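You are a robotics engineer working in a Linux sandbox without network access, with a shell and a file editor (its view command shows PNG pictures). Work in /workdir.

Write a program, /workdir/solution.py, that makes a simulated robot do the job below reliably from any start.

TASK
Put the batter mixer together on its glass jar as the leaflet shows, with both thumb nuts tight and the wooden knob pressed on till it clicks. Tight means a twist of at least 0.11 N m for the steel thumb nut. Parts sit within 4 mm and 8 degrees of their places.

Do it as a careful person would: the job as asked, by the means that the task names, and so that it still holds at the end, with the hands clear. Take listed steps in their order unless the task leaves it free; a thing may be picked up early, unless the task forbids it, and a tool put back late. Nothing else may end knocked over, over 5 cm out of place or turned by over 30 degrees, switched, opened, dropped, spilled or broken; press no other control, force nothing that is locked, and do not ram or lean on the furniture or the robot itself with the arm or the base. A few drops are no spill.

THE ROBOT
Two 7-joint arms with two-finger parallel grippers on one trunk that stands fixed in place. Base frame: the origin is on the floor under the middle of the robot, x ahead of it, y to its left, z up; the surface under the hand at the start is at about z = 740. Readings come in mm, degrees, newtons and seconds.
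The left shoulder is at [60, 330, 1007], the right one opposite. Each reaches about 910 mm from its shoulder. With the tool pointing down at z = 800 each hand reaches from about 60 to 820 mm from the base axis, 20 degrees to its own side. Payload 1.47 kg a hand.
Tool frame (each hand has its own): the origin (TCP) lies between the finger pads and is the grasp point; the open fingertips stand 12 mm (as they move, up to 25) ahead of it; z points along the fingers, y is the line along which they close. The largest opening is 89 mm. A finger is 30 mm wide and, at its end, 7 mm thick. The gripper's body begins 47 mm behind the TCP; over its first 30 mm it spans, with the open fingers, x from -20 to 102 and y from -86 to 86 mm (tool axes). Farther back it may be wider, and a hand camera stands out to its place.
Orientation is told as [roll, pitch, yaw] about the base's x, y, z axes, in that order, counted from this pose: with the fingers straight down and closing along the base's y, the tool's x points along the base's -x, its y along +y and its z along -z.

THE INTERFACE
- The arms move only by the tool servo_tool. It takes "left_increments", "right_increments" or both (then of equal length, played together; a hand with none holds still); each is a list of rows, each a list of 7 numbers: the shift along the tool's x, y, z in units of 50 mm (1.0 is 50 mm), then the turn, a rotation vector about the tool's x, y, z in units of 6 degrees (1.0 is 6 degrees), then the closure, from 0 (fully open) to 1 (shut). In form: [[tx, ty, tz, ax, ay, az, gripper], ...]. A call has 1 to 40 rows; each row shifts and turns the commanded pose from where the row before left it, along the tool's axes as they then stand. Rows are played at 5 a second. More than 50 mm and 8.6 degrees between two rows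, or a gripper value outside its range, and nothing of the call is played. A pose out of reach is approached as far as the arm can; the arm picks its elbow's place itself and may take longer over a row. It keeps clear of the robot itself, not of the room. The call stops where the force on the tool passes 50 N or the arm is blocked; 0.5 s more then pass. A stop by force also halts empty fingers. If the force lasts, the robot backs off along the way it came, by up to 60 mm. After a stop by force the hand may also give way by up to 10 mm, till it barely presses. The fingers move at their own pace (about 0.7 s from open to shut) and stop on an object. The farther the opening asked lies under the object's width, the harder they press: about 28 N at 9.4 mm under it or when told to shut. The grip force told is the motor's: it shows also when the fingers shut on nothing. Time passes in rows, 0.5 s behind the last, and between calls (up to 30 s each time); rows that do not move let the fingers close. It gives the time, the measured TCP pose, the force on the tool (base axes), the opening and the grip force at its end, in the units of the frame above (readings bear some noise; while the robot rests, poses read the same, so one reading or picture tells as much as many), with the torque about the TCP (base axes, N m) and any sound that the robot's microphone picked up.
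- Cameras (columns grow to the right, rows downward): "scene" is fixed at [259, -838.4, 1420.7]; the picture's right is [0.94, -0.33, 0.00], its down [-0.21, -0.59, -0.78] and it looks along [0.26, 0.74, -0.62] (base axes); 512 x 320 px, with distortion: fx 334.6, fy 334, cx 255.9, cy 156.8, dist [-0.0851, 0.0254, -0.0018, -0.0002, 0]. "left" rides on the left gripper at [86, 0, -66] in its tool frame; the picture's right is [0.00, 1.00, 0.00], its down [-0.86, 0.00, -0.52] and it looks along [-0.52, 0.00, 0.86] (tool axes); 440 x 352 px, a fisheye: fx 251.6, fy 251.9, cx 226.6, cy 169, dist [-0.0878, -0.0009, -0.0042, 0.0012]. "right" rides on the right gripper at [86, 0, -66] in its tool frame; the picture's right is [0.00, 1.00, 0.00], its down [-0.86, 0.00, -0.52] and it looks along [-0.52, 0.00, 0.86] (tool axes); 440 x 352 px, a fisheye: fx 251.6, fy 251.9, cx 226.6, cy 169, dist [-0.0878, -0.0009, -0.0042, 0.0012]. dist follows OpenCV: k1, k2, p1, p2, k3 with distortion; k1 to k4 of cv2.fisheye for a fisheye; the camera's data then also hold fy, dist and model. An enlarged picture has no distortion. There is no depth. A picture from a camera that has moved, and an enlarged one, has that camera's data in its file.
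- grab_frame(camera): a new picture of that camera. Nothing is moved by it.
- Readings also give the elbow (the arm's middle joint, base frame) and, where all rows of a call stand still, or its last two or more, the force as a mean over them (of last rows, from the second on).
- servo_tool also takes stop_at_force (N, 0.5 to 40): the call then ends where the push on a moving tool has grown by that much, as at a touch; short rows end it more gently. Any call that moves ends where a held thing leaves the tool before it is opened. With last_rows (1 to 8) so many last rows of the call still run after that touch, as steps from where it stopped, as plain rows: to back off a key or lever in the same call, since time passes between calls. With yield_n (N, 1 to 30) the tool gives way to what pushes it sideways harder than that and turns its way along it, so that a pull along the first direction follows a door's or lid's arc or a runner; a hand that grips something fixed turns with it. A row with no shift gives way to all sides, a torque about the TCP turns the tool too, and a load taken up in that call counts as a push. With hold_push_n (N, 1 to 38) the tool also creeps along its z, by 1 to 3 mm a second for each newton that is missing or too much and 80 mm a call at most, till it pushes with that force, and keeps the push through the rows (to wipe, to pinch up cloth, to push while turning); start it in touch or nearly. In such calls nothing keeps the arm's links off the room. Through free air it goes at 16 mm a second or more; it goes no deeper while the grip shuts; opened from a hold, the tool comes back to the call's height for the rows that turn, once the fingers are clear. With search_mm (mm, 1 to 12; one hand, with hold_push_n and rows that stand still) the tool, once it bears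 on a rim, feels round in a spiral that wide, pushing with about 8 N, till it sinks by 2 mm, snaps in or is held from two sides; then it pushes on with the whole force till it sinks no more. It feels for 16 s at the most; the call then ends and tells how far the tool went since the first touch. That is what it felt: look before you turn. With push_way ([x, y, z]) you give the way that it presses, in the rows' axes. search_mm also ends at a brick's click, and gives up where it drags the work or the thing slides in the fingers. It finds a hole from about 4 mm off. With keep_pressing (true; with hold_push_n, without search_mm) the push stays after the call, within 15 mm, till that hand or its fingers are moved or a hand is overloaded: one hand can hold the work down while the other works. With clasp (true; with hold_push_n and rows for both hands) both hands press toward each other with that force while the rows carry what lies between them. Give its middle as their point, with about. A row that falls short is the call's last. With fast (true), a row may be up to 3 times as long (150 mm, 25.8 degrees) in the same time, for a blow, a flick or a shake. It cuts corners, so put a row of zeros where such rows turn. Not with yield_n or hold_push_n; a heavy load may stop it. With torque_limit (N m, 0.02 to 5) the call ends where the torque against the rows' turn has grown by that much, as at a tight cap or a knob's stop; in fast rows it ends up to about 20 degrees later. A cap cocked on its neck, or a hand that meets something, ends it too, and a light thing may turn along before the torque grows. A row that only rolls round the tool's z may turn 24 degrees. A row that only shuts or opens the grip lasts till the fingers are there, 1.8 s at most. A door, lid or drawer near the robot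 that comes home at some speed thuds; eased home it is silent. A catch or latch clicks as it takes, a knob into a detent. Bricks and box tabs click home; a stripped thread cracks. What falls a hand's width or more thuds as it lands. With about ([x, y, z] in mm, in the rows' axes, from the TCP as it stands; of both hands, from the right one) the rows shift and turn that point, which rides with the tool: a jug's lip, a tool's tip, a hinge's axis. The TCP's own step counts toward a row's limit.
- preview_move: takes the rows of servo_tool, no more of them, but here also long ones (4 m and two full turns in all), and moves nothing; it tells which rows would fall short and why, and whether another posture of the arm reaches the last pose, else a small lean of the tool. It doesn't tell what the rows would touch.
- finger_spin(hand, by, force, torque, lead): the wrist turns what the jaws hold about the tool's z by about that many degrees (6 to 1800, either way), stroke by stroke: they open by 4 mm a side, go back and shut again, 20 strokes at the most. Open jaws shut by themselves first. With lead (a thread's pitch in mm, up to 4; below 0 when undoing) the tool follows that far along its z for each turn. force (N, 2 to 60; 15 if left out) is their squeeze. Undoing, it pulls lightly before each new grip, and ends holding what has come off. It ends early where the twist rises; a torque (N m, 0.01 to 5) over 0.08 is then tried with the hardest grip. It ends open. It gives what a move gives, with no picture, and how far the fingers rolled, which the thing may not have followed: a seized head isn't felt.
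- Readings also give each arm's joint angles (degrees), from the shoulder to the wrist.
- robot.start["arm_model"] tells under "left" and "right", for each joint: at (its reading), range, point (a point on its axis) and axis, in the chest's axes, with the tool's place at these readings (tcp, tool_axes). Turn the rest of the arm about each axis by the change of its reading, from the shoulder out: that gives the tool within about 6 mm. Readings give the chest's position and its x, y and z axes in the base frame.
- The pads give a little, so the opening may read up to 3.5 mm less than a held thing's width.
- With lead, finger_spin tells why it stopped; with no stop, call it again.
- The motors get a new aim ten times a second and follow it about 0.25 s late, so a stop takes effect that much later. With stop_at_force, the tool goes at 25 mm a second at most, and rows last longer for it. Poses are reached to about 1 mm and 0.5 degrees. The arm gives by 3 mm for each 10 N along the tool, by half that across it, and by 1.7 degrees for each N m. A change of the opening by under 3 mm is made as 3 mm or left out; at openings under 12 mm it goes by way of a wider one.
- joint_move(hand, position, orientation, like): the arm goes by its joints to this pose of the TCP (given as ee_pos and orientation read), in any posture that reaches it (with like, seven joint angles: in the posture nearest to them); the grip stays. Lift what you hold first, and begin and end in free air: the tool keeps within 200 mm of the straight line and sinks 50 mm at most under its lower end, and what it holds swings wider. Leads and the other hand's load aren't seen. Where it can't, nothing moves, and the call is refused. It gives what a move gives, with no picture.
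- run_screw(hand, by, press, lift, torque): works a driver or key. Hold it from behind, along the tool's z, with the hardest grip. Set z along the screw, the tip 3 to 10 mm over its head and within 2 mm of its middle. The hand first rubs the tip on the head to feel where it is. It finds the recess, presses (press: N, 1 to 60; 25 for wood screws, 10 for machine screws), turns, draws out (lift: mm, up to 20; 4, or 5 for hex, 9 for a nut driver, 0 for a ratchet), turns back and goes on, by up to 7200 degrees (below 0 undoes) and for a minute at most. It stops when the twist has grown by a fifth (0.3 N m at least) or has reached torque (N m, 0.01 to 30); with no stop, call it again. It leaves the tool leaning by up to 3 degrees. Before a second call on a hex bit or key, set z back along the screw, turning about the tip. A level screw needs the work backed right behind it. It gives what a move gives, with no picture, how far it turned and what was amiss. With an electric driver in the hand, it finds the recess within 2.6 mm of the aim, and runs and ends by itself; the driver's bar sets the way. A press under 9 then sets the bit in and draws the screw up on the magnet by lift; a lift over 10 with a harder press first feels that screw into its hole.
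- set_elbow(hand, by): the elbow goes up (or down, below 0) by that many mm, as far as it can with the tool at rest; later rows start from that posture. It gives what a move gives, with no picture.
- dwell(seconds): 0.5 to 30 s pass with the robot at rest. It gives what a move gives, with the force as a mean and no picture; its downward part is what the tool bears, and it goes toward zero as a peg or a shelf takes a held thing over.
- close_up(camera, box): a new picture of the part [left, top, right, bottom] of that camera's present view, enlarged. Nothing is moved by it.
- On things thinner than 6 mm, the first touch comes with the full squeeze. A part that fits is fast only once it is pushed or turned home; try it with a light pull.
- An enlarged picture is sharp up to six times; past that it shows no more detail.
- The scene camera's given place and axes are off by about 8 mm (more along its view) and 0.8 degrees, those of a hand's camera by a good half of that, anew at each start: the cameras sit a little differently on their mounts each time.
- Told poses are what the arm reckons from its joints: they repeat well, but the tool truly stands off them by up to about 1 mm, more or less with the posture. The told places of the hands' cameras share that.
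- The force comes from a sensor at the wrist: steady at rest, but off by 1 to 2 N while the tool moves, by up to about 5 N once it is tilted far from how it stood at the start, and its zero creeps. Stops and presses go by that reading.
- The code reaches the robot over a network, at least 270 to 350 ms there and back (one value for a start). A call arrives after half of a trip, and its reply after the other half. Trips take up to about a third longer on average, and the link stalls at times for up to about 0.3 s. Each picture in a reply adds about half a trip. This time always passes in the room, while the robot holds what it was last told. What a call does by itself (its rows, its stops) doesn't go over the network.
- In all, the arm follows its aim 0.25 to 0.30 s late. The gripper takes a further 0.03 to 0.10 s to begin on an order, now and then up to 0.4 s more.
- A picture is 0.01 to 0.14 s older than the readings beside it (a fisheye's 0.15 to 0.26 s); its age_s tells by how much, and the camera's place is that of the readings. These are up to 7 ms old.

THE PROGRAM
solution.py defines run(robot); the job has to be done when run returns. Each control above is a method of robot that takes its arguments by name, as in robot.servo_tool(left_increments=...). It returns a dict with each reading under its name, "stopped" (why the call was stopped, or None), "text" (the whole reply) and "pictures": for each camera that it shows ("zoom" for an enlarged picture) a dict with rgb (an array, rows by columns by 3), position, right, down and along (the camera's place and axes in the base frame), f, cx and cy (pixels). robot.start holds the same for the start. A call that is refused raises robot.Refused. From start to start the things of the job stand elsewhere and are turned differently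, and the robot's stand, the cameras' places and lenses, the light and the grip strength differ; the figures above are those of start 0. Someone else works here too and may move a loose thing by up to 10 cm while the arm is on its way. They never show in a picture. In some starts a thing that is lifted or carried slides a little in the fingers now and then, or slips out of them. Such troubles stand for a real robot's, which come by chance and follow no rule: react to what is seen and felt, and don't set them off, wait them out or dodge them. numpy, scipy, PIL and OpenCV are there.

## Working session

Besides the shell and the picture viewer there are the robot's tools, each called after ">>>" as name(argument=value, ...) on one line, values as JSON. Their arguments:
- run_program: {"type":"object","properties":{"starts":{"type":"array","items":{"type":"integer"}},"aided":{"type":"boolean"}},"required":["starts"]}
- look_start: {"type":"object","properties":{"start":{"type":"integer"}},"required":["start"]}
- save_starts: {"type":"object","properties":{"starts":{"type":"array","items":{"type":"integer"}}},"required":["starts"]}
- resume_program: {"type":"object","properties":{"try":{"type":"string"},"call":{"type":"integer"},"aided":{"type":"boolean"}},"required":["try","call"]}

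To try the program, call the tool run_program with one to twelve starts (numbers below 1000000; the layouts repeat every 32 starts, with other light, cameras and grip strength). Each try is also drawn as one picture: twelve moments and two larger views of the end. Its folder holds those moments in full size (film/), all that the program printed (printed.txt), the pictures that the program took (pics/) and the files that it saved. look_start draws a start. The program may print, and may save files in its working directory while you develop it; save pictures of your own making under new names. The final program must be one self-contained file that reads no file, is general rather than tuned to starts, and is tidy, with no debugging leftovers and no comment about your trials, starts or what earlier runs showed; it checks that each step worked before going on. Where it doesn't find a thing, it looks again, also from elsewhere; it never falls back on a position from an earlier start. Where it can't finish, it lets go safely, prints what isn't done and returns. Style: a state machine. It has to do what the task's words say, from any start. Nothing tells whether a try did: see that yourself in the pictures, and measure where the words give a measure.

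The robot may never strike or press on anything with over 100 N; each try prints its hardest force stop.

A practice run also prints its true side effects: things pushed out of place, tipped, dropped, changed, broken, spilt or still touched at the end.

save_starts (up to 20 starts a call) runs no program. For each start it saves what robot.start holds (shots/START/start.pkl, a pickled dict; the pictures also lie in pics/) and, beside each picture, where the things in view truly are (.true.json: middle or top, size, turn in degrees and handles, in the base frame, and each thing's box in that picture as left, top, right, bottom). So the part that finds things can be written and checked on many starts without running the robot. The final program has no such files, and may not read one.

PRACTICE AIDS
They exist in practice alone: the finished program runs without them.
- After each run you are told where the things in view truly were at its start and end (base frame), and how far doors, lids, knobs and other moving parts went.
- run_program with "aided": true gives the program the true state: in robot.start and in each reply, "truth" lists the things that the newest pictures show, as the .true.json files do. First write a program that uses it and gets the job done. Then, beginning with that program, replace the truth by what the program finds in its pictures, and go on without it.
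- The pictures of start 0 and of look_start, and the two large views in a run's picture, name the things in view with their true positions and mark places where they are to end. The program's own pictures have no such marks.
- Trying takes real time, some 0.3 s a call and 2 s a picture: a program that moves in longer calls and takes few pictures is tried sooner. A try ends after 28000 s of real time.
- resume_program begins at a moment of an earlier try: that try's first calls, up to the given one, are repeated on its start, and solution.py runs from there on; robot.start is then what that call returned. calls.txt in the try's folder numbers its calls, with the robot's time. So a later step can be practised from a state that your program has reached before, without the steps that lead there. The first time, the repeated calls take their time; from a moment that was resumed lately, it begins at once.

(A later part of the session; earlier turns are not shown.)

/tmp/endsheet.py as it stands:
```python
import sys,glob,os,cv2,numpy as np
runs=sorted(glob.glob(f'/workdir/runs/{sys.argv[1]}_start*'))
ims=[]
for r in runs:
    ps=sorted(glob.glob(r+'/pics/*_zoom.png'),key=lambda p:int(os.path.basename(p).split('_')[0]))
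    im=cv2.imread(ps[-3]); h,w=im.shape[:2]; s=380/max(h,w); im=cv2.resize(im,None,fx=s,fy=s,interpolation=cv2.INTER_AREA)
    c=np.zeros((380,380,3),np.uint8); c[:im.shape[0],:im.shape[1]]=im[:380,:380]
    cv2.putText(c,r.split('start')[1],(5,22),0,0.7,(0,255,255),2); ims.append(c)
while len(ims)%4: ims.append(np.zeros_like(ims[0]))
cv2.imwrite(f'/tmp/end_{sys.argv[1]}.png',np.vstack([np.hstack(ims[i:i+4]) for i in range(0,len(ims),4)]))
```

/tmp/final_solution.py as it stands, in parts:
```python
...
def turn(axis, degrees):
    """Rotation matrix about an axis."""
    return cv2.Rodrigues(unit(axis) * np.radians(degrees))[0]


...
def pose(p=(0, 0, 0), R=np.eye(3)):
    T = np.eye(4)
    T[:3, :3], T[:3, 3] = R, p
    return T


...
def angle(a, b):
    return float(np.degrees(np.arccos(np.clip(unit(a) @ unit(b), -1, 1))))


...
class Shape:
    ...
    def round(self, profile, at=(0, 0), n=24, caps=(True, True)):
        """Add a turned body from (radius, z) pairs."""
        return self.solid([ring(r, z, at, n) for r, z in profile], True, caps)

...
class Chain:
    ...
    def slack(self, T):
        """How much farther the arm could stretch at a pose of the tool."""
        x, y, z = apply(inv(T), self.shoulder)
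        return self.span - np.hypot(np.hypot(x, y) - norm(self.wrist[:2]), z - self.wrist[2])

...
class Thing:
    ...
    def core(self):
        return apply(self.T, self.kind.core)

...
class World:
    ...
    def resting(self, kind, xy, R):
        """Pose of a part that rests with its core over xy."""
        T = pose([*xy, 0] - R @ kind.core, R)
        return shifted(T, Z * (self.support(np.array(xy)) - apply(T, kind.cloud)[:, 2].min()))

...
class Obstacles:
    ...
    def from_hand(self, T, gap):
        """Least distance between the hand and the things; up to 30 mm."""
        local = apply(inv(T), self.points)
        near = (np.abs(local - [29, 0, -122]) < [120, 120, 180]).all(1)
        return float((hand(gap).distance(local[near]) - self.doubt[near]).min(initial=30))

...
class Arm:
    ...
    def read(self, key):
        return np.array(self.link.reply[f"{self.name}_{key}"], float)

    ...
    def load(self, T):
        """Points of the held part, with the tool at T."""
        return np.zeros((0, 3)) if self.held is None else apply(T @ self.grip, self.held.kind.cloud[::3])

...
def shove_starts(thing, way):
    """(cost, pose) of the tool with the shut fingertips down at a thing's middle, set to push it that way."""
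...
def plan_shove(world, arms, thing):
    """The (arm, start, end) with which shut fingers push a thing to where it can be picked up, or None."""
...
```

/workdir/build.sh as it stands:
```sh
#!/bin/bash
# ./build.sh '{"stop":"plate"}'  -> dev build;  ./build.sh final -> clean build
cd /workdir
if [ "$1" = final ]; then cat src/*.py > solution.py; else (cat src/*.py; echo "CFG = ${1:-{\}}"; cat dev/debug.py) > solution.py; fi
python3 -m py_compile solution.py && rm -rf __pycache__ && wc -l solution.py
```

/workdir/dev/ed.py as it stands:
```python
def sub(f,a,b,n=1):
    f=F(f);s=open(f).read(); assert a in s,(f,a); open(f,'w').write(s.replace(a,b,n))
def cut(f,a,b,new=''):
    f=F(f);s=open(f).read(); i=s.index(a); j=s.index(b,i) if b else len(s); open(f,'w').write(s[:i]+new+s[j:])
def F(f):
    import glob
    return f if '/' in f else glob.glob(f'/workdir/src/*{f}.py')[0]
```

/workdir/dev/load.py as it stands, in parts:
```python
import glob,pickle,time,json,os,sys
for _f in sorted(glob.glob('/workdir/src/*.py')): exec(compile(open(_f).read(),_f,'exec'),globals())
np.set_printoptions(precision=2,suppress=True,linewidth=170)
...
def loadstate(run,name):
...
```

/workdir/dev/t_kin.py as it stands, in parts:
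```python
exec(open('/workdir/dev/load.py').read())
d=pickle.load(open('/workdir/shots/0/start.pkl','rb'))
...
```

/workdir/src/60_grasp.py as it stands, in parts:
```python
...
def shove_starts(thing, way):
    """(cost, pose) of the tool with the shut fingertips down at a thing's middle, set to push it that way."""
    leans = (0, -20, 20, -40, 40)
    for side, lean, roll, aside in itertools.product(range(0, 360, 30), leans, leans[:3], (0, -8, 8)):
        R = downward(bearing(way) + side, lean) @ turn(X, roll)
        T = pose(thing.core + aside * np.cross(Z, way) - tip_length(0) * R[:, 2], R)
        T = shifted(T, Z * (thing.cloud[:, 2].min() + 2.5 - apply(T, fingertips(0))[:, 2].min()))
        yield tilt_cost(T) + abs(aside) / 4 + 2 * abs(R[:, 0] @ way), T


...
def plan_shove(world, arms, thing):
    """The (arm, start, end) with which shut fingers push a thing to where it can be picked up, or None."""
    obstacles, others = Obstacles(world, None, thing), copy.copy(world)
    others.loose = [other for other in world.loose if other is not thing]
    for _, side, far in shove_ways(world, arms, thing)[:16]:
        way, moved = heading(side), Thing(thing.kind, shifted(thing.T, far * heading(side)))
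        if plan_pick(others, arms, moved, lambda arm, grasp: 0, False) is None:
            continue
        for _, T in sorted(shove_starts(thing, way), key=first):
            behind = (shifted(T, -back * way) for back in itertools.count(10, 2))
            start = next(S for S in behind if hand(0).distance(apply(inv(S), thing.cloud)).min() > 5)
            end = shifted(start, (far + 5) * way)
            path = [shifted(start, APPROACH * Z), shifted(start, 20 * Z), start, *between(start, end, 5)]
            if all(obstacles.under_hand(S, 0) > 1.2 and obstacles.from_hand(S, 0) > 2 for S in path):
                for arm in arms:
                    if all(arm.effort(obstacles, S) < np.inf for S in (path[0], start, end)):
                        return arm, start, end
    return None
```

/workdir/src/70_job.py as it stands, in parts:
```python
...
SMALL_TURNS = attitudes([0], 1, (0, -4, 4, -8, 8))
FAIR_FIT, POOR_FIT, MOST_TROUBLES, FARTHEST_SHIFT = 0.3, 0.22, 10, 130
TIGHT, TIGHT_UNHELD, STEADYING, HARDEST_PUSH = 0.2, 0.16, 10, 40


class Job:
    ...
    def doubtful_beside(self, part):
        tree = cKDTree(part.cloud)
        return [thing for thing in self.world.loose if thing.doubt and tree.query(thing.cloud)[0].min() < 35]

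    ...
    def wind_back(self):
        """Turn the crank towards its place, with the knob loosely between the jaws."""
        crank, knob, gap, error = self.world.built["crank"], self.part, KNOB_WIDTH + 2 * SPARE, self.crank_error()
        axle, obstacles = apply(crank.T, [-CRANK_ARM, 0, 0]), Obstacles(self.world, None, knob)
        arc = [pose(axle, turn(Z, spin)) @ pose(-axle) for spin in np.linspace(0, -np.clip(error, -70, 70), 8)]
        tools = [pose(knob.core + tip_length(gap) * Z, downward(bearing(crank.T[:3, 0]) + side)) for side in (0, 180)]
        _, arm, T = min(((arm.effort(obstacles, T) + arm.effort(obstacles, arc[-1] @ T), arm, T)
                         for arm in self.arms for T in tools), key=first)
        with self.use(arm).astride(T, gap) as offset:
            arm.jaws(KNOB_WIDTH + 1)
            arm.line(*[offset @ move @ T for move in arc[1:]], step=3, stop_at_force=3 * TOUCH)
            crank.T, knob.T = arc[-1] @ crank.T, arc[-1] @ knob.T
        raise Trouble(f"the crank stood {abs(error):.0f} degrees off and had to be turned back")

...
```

```bash
cd /workdir; export OMP_NUM_THREADS=1; rm -rf /tmp/src_055; cp -r src /tmp/src_055; cat > /tmp/t14.py <<'E'
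exec(open('/workdir/dev/load.py').read().replace('/workdir/src/',__import__('sys').argv[1]+'/'))
S=pickle.load(open('/tmp/hemmed.pkl','rb'))
S+=[('048_start100','400_plan',xy) for xy in ((646,-101),(645,-100),(644,-102),(647,-99),(643,-100),(648,-80),(642,-110),(650,-95))]
for run,st,T in S:
    job=loadstate(run,st); w,part=job.world,job.part
    part.T=T if not isinstance(T,tuple) else w.resting(part.kind,T,turn(Z,1))
    if not isinstance(T,tuple):
        for t in job.doubtful_beside(part): t.doubt=0.0
    t=time.time(); p=plan_shove(w,job.arms,part)
    print(run,part.kind.name,part.core[:2].round(),'NONE' if p is None else f'{p[0].name} push {(p[2]-p[1])[:2,3].round()} tilt {angle(p[1][:3,2],-Z):.0f} skew {angle(p[1][:3,0]*[1,1,0],(p[2]-p[1])[:3,3]):.0f}',f'{time.time()-t:.0f}s',flush=True)
E
python3 - <<'E'
exec(open('dev/ed.py').read())
sub('grasp','''    leans = (0, -20, 20, -40, 40)
    for side, lean, roll, aside in itertools.product(range(0, 360, 30), leans, leans[:3], (0, -8, 8)):
''','''    leans, rolls = range(-45, 46, 15), range(-30, 31, 10)
    for side, lean, roll, aside in itertools.product(range(0, 360, 15), leans, rolls, (0, -8, 8)):
''')
sub('grasp','''        for _, T in sorted(shove_starts(thing, way), key=first):
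            behind''','''        for _, T in sorted(shove_starts(thing, way), key=first):
            if max(arm.chain.slack(T) for arm in arms) < 0 or obstacles.from_hand(T, 0) < 1:
                continue
            behind''')
sub('job','''        arc = [pose(axle, turn(Z, spin)) @ pose(-axle) for spin in np.linspace(0, -np.clip(error, -70, 70), 8)]
''','''        swing = np.clip(error + np.copysign(CRANK_PLAY, error), -70, 70)
        arc = [pose(axle, turn(Z, spin)) @ pose(-axle) for spin in np.linspace(0, -swing, 8)]
''')
sub('job','''FAIR_FIT, POOR_FIT, MOST_TROUBLES, FARTHEST_SHIFT = 0.3, 0.22, 10, 130
TIGHT, TIGHT_UNHELD, STEADYING, HARDEST_PUSH = 0.2, 0.16, 10, 40
''','''FAIR_FIT, POOR_FIT, MOST_TROUBLES, FARTHEST_SHIFT = 0.3, 0.22, 15, 130
TIGHT, TIGHT_UNHELD, STEADYING, HARDEST_PUSH, CRANK_PLAY = 0.2, 0.16, 10, 40, 1.5
''')
E
timeout 500 python3 /tmp/t14.py /tmp/src_055 > /tmp/old.out 2>&1 & timeout 500 python3 /tmp/t14.py /workdir/src > /tmp/new.out 2>&1; wait; echo OLD; cat /tmp/old.out; echo NEW; cat /tmp/new.out
```

```text
OLD
051_start106 crank [643. -28.] right push [-74. -43.] tilt 20 skew 90 2s
044_start77 knob [666.  40.] left push [-22.  82.] tilt 40 skew 150 15s
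044_start76 brass gear [664. -44.] right push [-60. -60.] tilt 44 skew 150 18s
051_start115 brass gear [646.  28.] NONE 109s
049_start7 thumb nut [605.   2.] right push [  0. -85.] tilt 28 skew 60 3s
044_start69 knob [591.  -6.] left push [ 13. -48.] tilt 40 skew 120 55s
044_start77 knob [656.  32.] left push [-22.  82.] tilt 40 skew 150 25s
044_start77 knob [593. -61.] right push [-60. -60.] tilt 44 skew 150 21s
048_start100 brass gear [ 646. -101.] right push [-22. -82.] tilt 28 skew 90 12s
048_start100 brass gear [ 645. -100.] right push [35. 35.] tilt 28 skew 60 58s
048_start100 brass gear [ 644. -102.] right push [35. 35.] tilt 28 skew 60 58s
048_start100 brass gear [647. -99.] right push [-22. -82.] tilt 28 skew 90 12s
048_start100 brass gear [ 643. -100.] NONE 109s
NEW
051_start106 crank [643. -28.] right push [-74. -42.] tilt 31 skew 90 4s
044_start77 knob [666.  40.] left push [ 0. 85.] tilt 30 skew 120 6s
044_start76 brass gear [664. -44.] right push [-60. -60.] tilt 31 skew 90 30s
051_start115 brass gear [646.  28.] left push [-22.  82.] tilt 52 skew 180 49s
049_start7 thumb nut [605.   2.] right push [  0. -85.] tilt 33 skew 75 4s
044_start69 knob [591.  -6.] right push [  0. -85.] tilt 41 skew 90 38s
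044_start77 knob [656.  32.] right push [22. 82.] tilt 46 skew 45 13s
044_start77 knob [593. -61.] right push [-60. -60.] tilt 30 skew 90 44s
048_start100 brass gear [ 646. -101.] right push [-22. -82.] tilt 36 skew 90 19s
048_start100 brass gear [ 645. -100.] right push [-22. -82.] tilt 36 skew 90 18s
048_start100 brass gear [ 644. -102.] right push [-22. -82.] tilt 36 skew 90 19s
048_start100 brass gear [647. -99.] right push [-22. -82.] tilt 36 skew 90 18s
048_start100 brass gear [ 643. -100.] right push [-22. -82.] tilt 36 skew 90 19s
048_start100 brass gear [648. -80.] right push [25. 43.] tilt 36 skew 90 81s
048_start100 brass gear [ 642. -110.] right push [-22. -82.] tilt 36 skew 90 18s
048_start100 brass gear [650. -95.] right push [-22. -82.] tilt 36 skew 90 18s
```

```bash
cd /workdir; ./build.sh final; awk '{if(length($0)>120)print FNR}' solution.py; md5sum solution.py; rm -rf /tmp/src_056; cp -r src /tmp/src_056
```

```text
2543 solution.py
a26cfc91fba226f9de47459bdb6c3367  solution.py
```

>>> run_program(starts=[132,133,136,137,138,139,140,190])

```text
start 132: the program ran to its end; ended at 2029 s after 771 calls; force stops 0; side effects: none; picture: runs/056_start132/film.png
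truly, at the start (base frame, mm): wire beater middle [734.0, 194.0, 756.0], turned -102.0 degrees; wire beater middle [671.0, 40.0, 773.0], turned -169.0 degrees; cream gear plate middle [460.0, 194.0, 775.0], turned 12.0 degrees; small brass gear middle [531.0, -269.0, 758.0], turned -84.0 degrees; small brass gear middle [667.0, -36.0, 758.0], turned 1.0 degrees; large red gear middle [685.0, -400.0, 779.0], turned -142.0 degrees; green bridge middle [570.0, -280.0, 764.0], turned -90.0 degrees; green crank middle [698.0, -139.0, 767.0], turned -109.0 degrees; steel thumb nut middle [560.0, -469.0, 759.0], turned 98.0 degrees; steel thumb nut middle [496.0, -479.0, 759.0], turned -156.0 degrees; wooden crank knob middle [348.0, -306.0, 752.0], turned -153.0 degrees; glass mixer jar middle [565.0, -80.0, 807.0], turned -90.0 degrees; oak parts board middle [545.0, -80.0, 754.0], turned -90.0 degrees
truly, at the end (base frame, mm): wire beater middle [550.0, -106.0, 823.0], turned 0.0 degrees; wire beater middle [550.0, -54.0, 823.0], turned 1.0 degrees; cream gear plate middle [567.0, -80.0, 879.0], turned -90.0 degrees; small brass gear middle [551.0, -54.0, 874.0], turned 1.0 degrees; small brass gear middle [551.0, -106.0, 874.0], turned 0.0 degrees; large red gear middle [576.0, -80.0, 895.0], turned -88.0 degrees; green bridge middle [576.0, -79.0, 885.0], turned 91.0 degrees; green crank middle [553.0, -81.0, 920.0], turned -178.0 degrees; steel thumb nut middle [576.0, -30.0, 896.0], turned 43.0 degrees; steel thumb nut middle [577.0, -130.0, 896.0], turned -164.0 degrees; wooden crank knob middle [529.0, -81.0, 936.0], turned 78.0 degrees
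beater 1: in place
beater 2: in place
plate: in place
brass gear 1: in place
brass gear 2: in place
red gear: in place
bridge: in place
thumb nut 1: in place
thumb nut 2: in place
crank: in place
knob: the crank stood 3 degrees off and had to be turned back
knob: in place
The mixer is put together.

start 133: the program ran to its end; ended at 2367 s after 897 calls; force stops 0; side effects: none; picture: runs/056_start133/film.png
truly, at the start (base frame, mm): wire beater middle [676.0, 221.0, 759.0], turned 164.0 degrees; wire beater middle [667.0, 296.0, 767.0], turned 98.0 degrees; cream gear plate middle [479.0, 246.0, 775.0], turned -56.0 degrees; small brass gear middle [677.0, -6.0, 746.0], turned -67.0 degrees; small brass gear middle [652.0, 113.0, 758.0], turned -97.0 degrees; large red gear middle [491.0, -373.0, 779.0], turned 54.0 degrees; green bridge middle [520.0, -180.0, 764.0], turned -90.0 degrees; green crank middle [675.0, -263.0, 764.0], turned 42.0 degrees; steel thumb nut middle [604.0, -267.0, 759.0], turned -121.0 degrees; steel thumb nut middle [607.0, -338.0, 759.0], turned 36.0 degrees; wooden crank knob middle [642.0, -87.0, 764.0], turned -60.0 degrees; glass mixer jar middle [515.0, 20.0, 807.0], turned -90.0 degrees; oak parts board middle [495.0, 20.0, 754.0], turned -90.0 degrees
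truly, at the end (base frame, mm): wire beater middle [500.0, 46.0, 823.0], turned 90.0 degrees; wire beater middle [499.0, -6.0, 823.0], turned 92.0 degrees; cream gear plate middle [516.0, 19.0, 879.0], turned -91.0 degrees; small brass gear middle [500.0, 46.0, 874.0], turned -2.0 degrees; small brass gear middle [499.0, -6.0, 874.0], turned -88.0 degrees; large red gear middle [525.0, 19.0, 895.0], turned -2.0 degrees; green bridge middle [525.0, 20.0, 885.0], turned -91.0 degrees; green crank middle [502.0, 20.0, 921.0], turned 178.0 degrees; steel thumb nut middle [524.0, -31.0, 896.0], turned 75.0 degrees; steel thumb nut middle [526.0, 69.0, 896.0], turned -16.0 degrees; wooden crank knob middle [478.0, 21.0, 937.0], turned 75.0 degrees
beater 1: in place
beater 2: in place
plate: the plate slipped out of the fingers
plate: in place
brass gear 1: no grasp reaches the brass gear
brass gear 1: in place
brass gear 2: in place
red gear: the red gear is not where it seemed to be
red gear: in place
bridge: in place
thumb nut 1: the thumb nut slipped out of the fingers
thumb nut 1: in place
thumb nut 2: in place
crank: in place
knob: in place
The mixer is put together.

start 136: the program ran to its end; ended at 2086 s after 815 calls; force stops 0; side effects: none; picture: runs/056_start136/film.png
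truly, at the start (base frame, mm): wire beater middle [359.0, 275.0, 771.0], turned -83.0 degrees; wire beater middle [647.0, 150.0, 755.0], turned -17.0 degrees; cream gear plate middle [447.0, 162.0, 775.0], turned -175.0 degrees; small brass gear middle [608.0, -367.0, 758.0], turned 148.0 degrees; small brass gear middle [263.0, -145.0, 746.0], turned 99.0 degrees; large red gear middle [467.0, -403.0, 779.0], turned 82.0 degrees; green bridge middle [470.0, -230.0, 764.0], turned -90.0 degrees; green crank middle [330.0, -22.0, 767.0], turned -87.0 degrees; steel thumb nut middle [565.0, -395.0, 759.0], turned 91.0 degrees; steel thumb nut middle [279.0, -359.0, 759.0], turned -52.0 degrees; wooden crank knob middle [573.0, -229.0, 764.0], turned -152.0 degrees; glass mixer jar middle [465.0, -30.0, 807.0], turned -90.0 degrees; oak parts board middle [445.0, -30.0, 754.0], turned -90.0 degrees
truly, at the end (base frame, mm): wire beater middle [451.0, -55.0, 823.0], turned 91.0 degrees; wire beater middle [451.0, -3.0, 823.0], turned 1.0 degrees; cream gear plate middle [468.0, -28.0, 879.0], turned -90.0 degrees; small brass gear middle [451.0, -3.0, 874.0], turned 1.0 degrees; small brass gear middle [451.0, -55.0, 874.0], turned 91.0 degrees; large red gear middle [477.0, -29.0, 895.0], turned 92.0 degrees; green bridge middle [477.0, -29.0, 885.0], turned -90.0 degrees; green crank middle [453.0, -29.0, 920.0], turned -178.0 degrees; steel thumb nut middle [476.0, 22.0, 896.0], turned 113.0 degrees; steel thumb nut middle [477.0, -78.0, 896.0], turned 43.0 degrees; wooden crank knob middle [430.0, -30.0, 936.0], turned -28.0 degrees
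beater 1: in place
beater 2: in place
plate: in place
brass gear 1: in place
brass gear 2: in place
red gear: in place
bridge: the bridge slipped out of the fingers
bridge: in place
thumb nut 1: in place
thumb nut 2: the right hand did not get where it was sent
thumb nut 2: in place
crank: in place
knob: in place
The mixer is put together.

start 137: the program ran to its end; ended at 2036 s after 721 calls; force stops 0; side effects: none; picture: runs/056_start137/film.png
truly, at the start (base frame, mm): wire beater middle [551.0, 164.0, 767.0], turned 161.0 degrees; wire beater middle [474.0, 313.0, 773.0], turned 37.0 degrees; cream gear plate middle [332.0, 349.0, 775.0], turned -105.0 degrees; small brass gear middle [524.0, 73.0, 758.0], turned -62.0 degrees; small brass gear middle [365.0, -188.0, 758.0], turned 108.0 degrees; large red gear middle [359.0, -258.0, 779.0], turned -14.0 degrees; green bridge middle [420.0, -180.0, 764.0], turned -90.0 degrees; green crank middle [238.0, 75.0, 767.0], turned -37.0 degrees; steel thumb nut middle [416.0, -333.0, 759.0], turned 165.0 degrees; steel thumb nut middle [250.0, -324.0, 759.0], turned -146.0 degrees; wooden crank knob middle [613.0, -290.0, 752.0], turned -140.0 degrees; glass mixer jar middle [415.0, 20.0, 807.0], turned -90.0 degrees; oak parts board middle [395.0, 20.0, 754.0], turned -90.0 degrees
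truly, at the end (base frame, mm): wire beater middle [400.0, -7.0, 823.0], turned 0.0 degrees; wire beater middle [400.0, 45.0, 823.0], turned -180.0 degrees; cream gear plate middle [416.0, 19.0, 879.0], turned -90.0 degrees; small brass gear middle [400.0, -7.0, 874.0], turned 90.0 degrees; small brass gear middle [400.0, 45.0, 874.0], turned -179.0 degrees; large red gear middle [426.0, 18.0, 895.0], turned -2.0 degrees; green bridge middle [426.0, 18.0, 885.0], turned -90.0 degrees; green crank middle [402.0, 19.0, 921.0], turned 178.0 degrees; steel thumb nut middle [426.0, 68.0, 896.0], turned -105.0 degrees; steel thumb nut middle [425.0, -32.0, 896.0], turned -165.0 degrees; wooden crank knob middle [379.0, 20.0, 937.0], turned -149.0 degrees; pot stand frame middle [505.0, -815.0, 749.0], turned -90.0 degrees
beater 1: in place
beater 2: in place
plate: in place
brass gear 1: in place
brass gear 2: in place
red gear: in place
bridge: in place
thumb nut 1: in place
thumb nut 2: in place
crank: in place
knob: in place
The mixer is put together.

start 138: the program ran to its end; ended at 2030 s after 740 calls; force stops 0; side effects: none; picture: runs/056_start138/film.png
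truly, at the start (base frame, mm): wire beater middle [481.0, 219.0, 771.0], turned -109.0 degrees; wire beater middle [650.0, 328.0, 771.0], turned -132.0 degrees; cream gear plate middle [497.0, 351.0, 775.0], turned -18.0 degrees; small brass gear middle [440.0, -63.0, 758.0], turned 18.0 degrees; small brass gear middle [677.0, 159.0, 758.0], turned 35.0 degrees; large red gear middle [649.0, -345.0, 779.0], turned -68.0 degrees; green bridge middle [620.0, -130.0, 764.0], turned -90.0 degrees; green crank middle [561.0, -63.0, 767.0], turned -91.0 degrees; steel thumb nut middle [587.0, -246.0, 759.0], turned -172.0 degrees; steel thumb nut middle [473.0, -265.0, 759.0], turned -28.0 degrees; wooden crank knob middle [571.0, -129.0, 764.0], turned -32.0 degrees; glass mixer jar middle [615.0, 70.0, 807.0], turned -90.0 degrees
truly, at the end (base frame, mm): wire beater middle [601.0, 44.0, 823.0], turned 0.0 degrees; wire beater middle [600.0, 96.0, 823.0], turned -90.0 degrees; cream gear plate middle [618.0, 69.0, 879.0], turned -90.0 degrees; small brass gear middle [601.0, 43.0, 874.0], turned 90.0 degrees; small brass gear middle [601.0, 95.0, 874.0], turned 180.0 degrees; large red gear middle [627.0, 69.0, 895.0], turned -90.0 degrees; green bridge middle [627.0, 69.0, 885.0], turned -89.0 degrees; green crank middle [603.0, 69.0, 920.0], turned 180.0 degrees; steel thumb nut middle [626.0, 119.0, 896.0], turned -136.0 degrees; steel thumb nut middle [627.0, 19.0, 896.0], turned -77.0 degrees; wooden crank knob middle [579.0, 69.0, 936.0], turned 86.0 degrees
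beater 1: in place
beater 2: in place
plate: in place
brass gear 1: in place
brass gear 2: in place
red gear: in place
bridge: in place
thumb nut 1: in place
thumb nut 2: in place
crank: in place
knob: the crank stood 4 degrees off and had to be turned back
knob: in place
The mixer is put together.

start 139: the program ran to its end; ended at 2062 s after 750 calls; force stops 0; side effects: none; picture: runs/056_start139/film.png
truly, at the start (base frame, mm): wire beater middle [724.0, -42.0, 767.0], turned 104.0 degrees; wire beater middle [758.0, 240.0, 767.0], turned 87.0 degrees; cream gear plate middle [594.0, 260.0, 775.0], turned 35.0 degrees; small brass gear middle [575.0, 98.0, 758.0], turned 50.0 degrees; small brass gear middle [689.0, 71.0, 758.0], turned -164.0 degrees; large red gear middle [435.0, -355.0, 779.0], turned 104.0 degrees; green bridge middle [620.0, -230.0, 764.0], turned -90.0 degrees; green crank middle [507.0, -255.0, 767.0], turned 76.0 degrees; steel thumb nut middle [670.0, -405.0, 759.0], turned 85.0 degrees; steel thumb nut middle [612.0, -396.0, 759.0], turned 106.0 degrees; wooden crank knob middle [579.0, -298.0, 764.0], turned 14.0 degrees; glass mixer jar middle [615.0, -30.0, 807.0], turned -90.0 degrees; oak parts board middle [595.0, -30.0, 754.0], turned -90.0 degrees
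truly, at the end (base frame, mm): wire beater middle [601.0, -56.0, 823.0], turned 180.0 degrees; wire beater middle [602.0, -4.0, 823.0], turned -180.0 degrees; cream gear plate middle [618.0, -29.0, 879.0], turned -91.0 degrees; small brass gear middle [601.0, -56.0, 874.0], turned -90.0 degrees; small brass gear middle [603.0, -4.0, 874.0], turned -180.0 degrees; large red gear middle [628.0, -29.0, 895.0], turned -2.0 degrees; green bridge middle [627.0, -29.0, 885.0], turned -91.0 degrees; green crank middle [604.0, -29.0, 920.0], turned 177.0 degrees; steel thumb nut middle [628.0, 20.0, 896.0], turned 132.0 degrees; steel thumb nut middle [626.0, -80.0, 896.0], turned 108.0 degrees; wooden crank knob middle [580.0, -28.0, 936.0], turned -52.0 degrees
beater 1: in place
beater 2: no grasp reaches the beater
beater 2: no grasp reaches the beater
beater 2: the beater was hemmed in and had to be pushed aside
beater 2: in place
plate: in place
brass gear 1: in place
brass gear 2: in place
red gear: in place
bridge: in place
thumb nut 1: in place
thumb nut 2: in place
crank: in place
knob: in place
The mixer is put together.

start 140: the program ran to its end; ended at 2074 s after 789 calls; force stops 0; side effects: none; picture: runs/056_start140/film.png
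truly, at the start (base frame, mm): wire beater middle [726.0, 149.0, 773.0], turned -147.0 degrees; wire beater middle [618.0, 253.0, 771.0], turned -40.0 degrees; cream gear plate middle [461.0, 155.0, 775.0], turned -180.0 degrees; small brass gear middle [413.0, -51.0, 751.0], turned -166.0 degrees; small brass gear middle [670.0, -100.0, 758.0], turned 103.0 degrees; large red gear middle [700.0, -373.0, 779.0], turned 73.0 degrees; green bridge middle [620.0, -180.0, 764.0], turned -90.0 degrees; green crank middle [480.0, -22.0, 767.0], turned -165.0 degrees; steel thumb nut middle [634.0, -368.0, 759.0], turned 66.0 degrees; steel thumb nut middle [528.0, -255.0, 759.0], turned 103.0 degrees; wooden crank knob middle [412.0, -120.0, 756.0], turned -180.0 degrees; glass mixer jar middle [615.0, 20.0, 807.0], turned -90.0 degrees; oak parts board middle [595.0, 20.0, 754.0], turned -90.0 degrees
truly, at the end (base frame, mm): wire beater middle [601.0, -7.0, 823.0], turned -90.0 degrees; wire beater middle [601.0, 45.0, 823.0], turned 1.0 degrees; cream gear plate middle [618.0, 19.0, 879.0], turned -90.0 degrees; small brass gear middle [602.0, -7.0, 874.0], turned -1.0 degrees; small brass gear middle [602.0, 46.0, 874.0], turned 90.0 degrees; large red gear middle [627.0, 19.0, 895.0], turned 179.0 degrees; green bridge middle [628.0, 19.0, 885.0], turned 90.0 degrees; green crank middle [604.0, 19.0, 920.0], turned 179.0 degrees; steel thumb nut middle [627.0, -31.0, 896.0], turned 45.0 degrees; steel thumb nut middle [628.0, 69.0, 896.0], turned 135.0 degrees; wooden crank knob middle [580.0, 19.0, 936.0], turned 79.0 degrees
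beater 1: in place
beater 2: in place
plate: in place
brass gear 1: the brass gear slipped out of the fingers
brass gear 1: in place
brass gear 2: in place
red gear: in place
bridge: in place
thumb nut 1: in place
thumb nut 2: in place
crank: in place
knob: in place
The mixer is put together.

start 190: the program ran to its end; ended at 2042 s after 744 calls; force stops 0; side effects: none; picture: runs/056_start190/film.png
truly, at the start (base frame, mm): wire beater middle [641.0, 105.0, 767.0], turned -66.0 degrees; wire beater middle [566.0, 173.0, 767.0], turned -83.0 degrees; cream gear plate middle [501.0, 349.0, 775.0], turned 69.0 degrees; small brass gear middle [381.0, -50.0, 758.0], turned 151.0 degrees; small brass gear middle [708.0, -149.0, 758.0], turned -36.0 degrees; large red gear middle [688.0, -296.0, 779.0], turned 151.0 degrees; green bridge middle [570.0, -180.0, 764.0], turned -90.0 degrees; green crank middle [490.0, -233.0, 767.0], turned 18.0 degrees; steel thumb nut middle [612.0, -382.0, 759.0], turned 2.0 degrees; steel thumb nut middle [541.0, -344.0, 759.0], turned 64.0 degrees; wooden crank knob middle [363.0, -241.0, 752.0], turned -149.0 degrees; glass mixer jar middle [565.0, 20.0, 807.0], turned -90.0 degrees; oak parts board middle [545.0, 20.0, 754.0], turned -90.0 degrees
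truly, at the end (base frame, mm): wire beater middle [550.0, 45.0, 823.0], turned 0.0 degrees; wire beater middle [550.0, -7.0, 823.0], turned 90.0 degrees; cream gear plate middle [567.0, 18.0, 879.0], turned -91.0 degrees; small brass gear middle [551.0, 44.0, 874.0], turned -90.0 degrees; small brass gear middle [551.0, -7.0, 874.0], turned 90.0 degrees; large red gear middle [576.0, 18.0, 895.0], turned 180.0 degrees; green bridge middle [576.0, 18.0, 885.0], turned -90.0 degrees; green crank middle [553.0, 18.0, 920.0], turned 180.0 degrees; steel thumb nut middle [576.0, 68.0, 896.0], turned -136.0 degrees; steel thumb nut middle [575.0, -32.0, 896.0], turned 74.0 degrees; wooden crank knob middle [529.0, 18.0, 936.0], turned -146.0 degrees
beater 1: in place
beater 2: in place
plate: in place
brass gear 1: in place
brass gear 2: in place
red gear: in place
bridge: in place
thumb nut 1: in place
thumb nut 2: in place
crank: in place
knob: in place
The mixer is put together.
```

```bash
cd /workdir; md5sum solution.py runs/056_start190/solution.py; python3 /tmp/endsheet.py 056; ls runs | sed 's/.*start//' | sort -nu | tail -16 | tr '\n' ' '
```

```text
a26cfc91fba226f9de47459bdb6c3367  solution.py
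a26cfc91fba226f9de47459bdb6c3367  runs/056_start190/solution.py
127 128 129 130 131 132 133 134 135 136 137 138 139 140 158 190 
```

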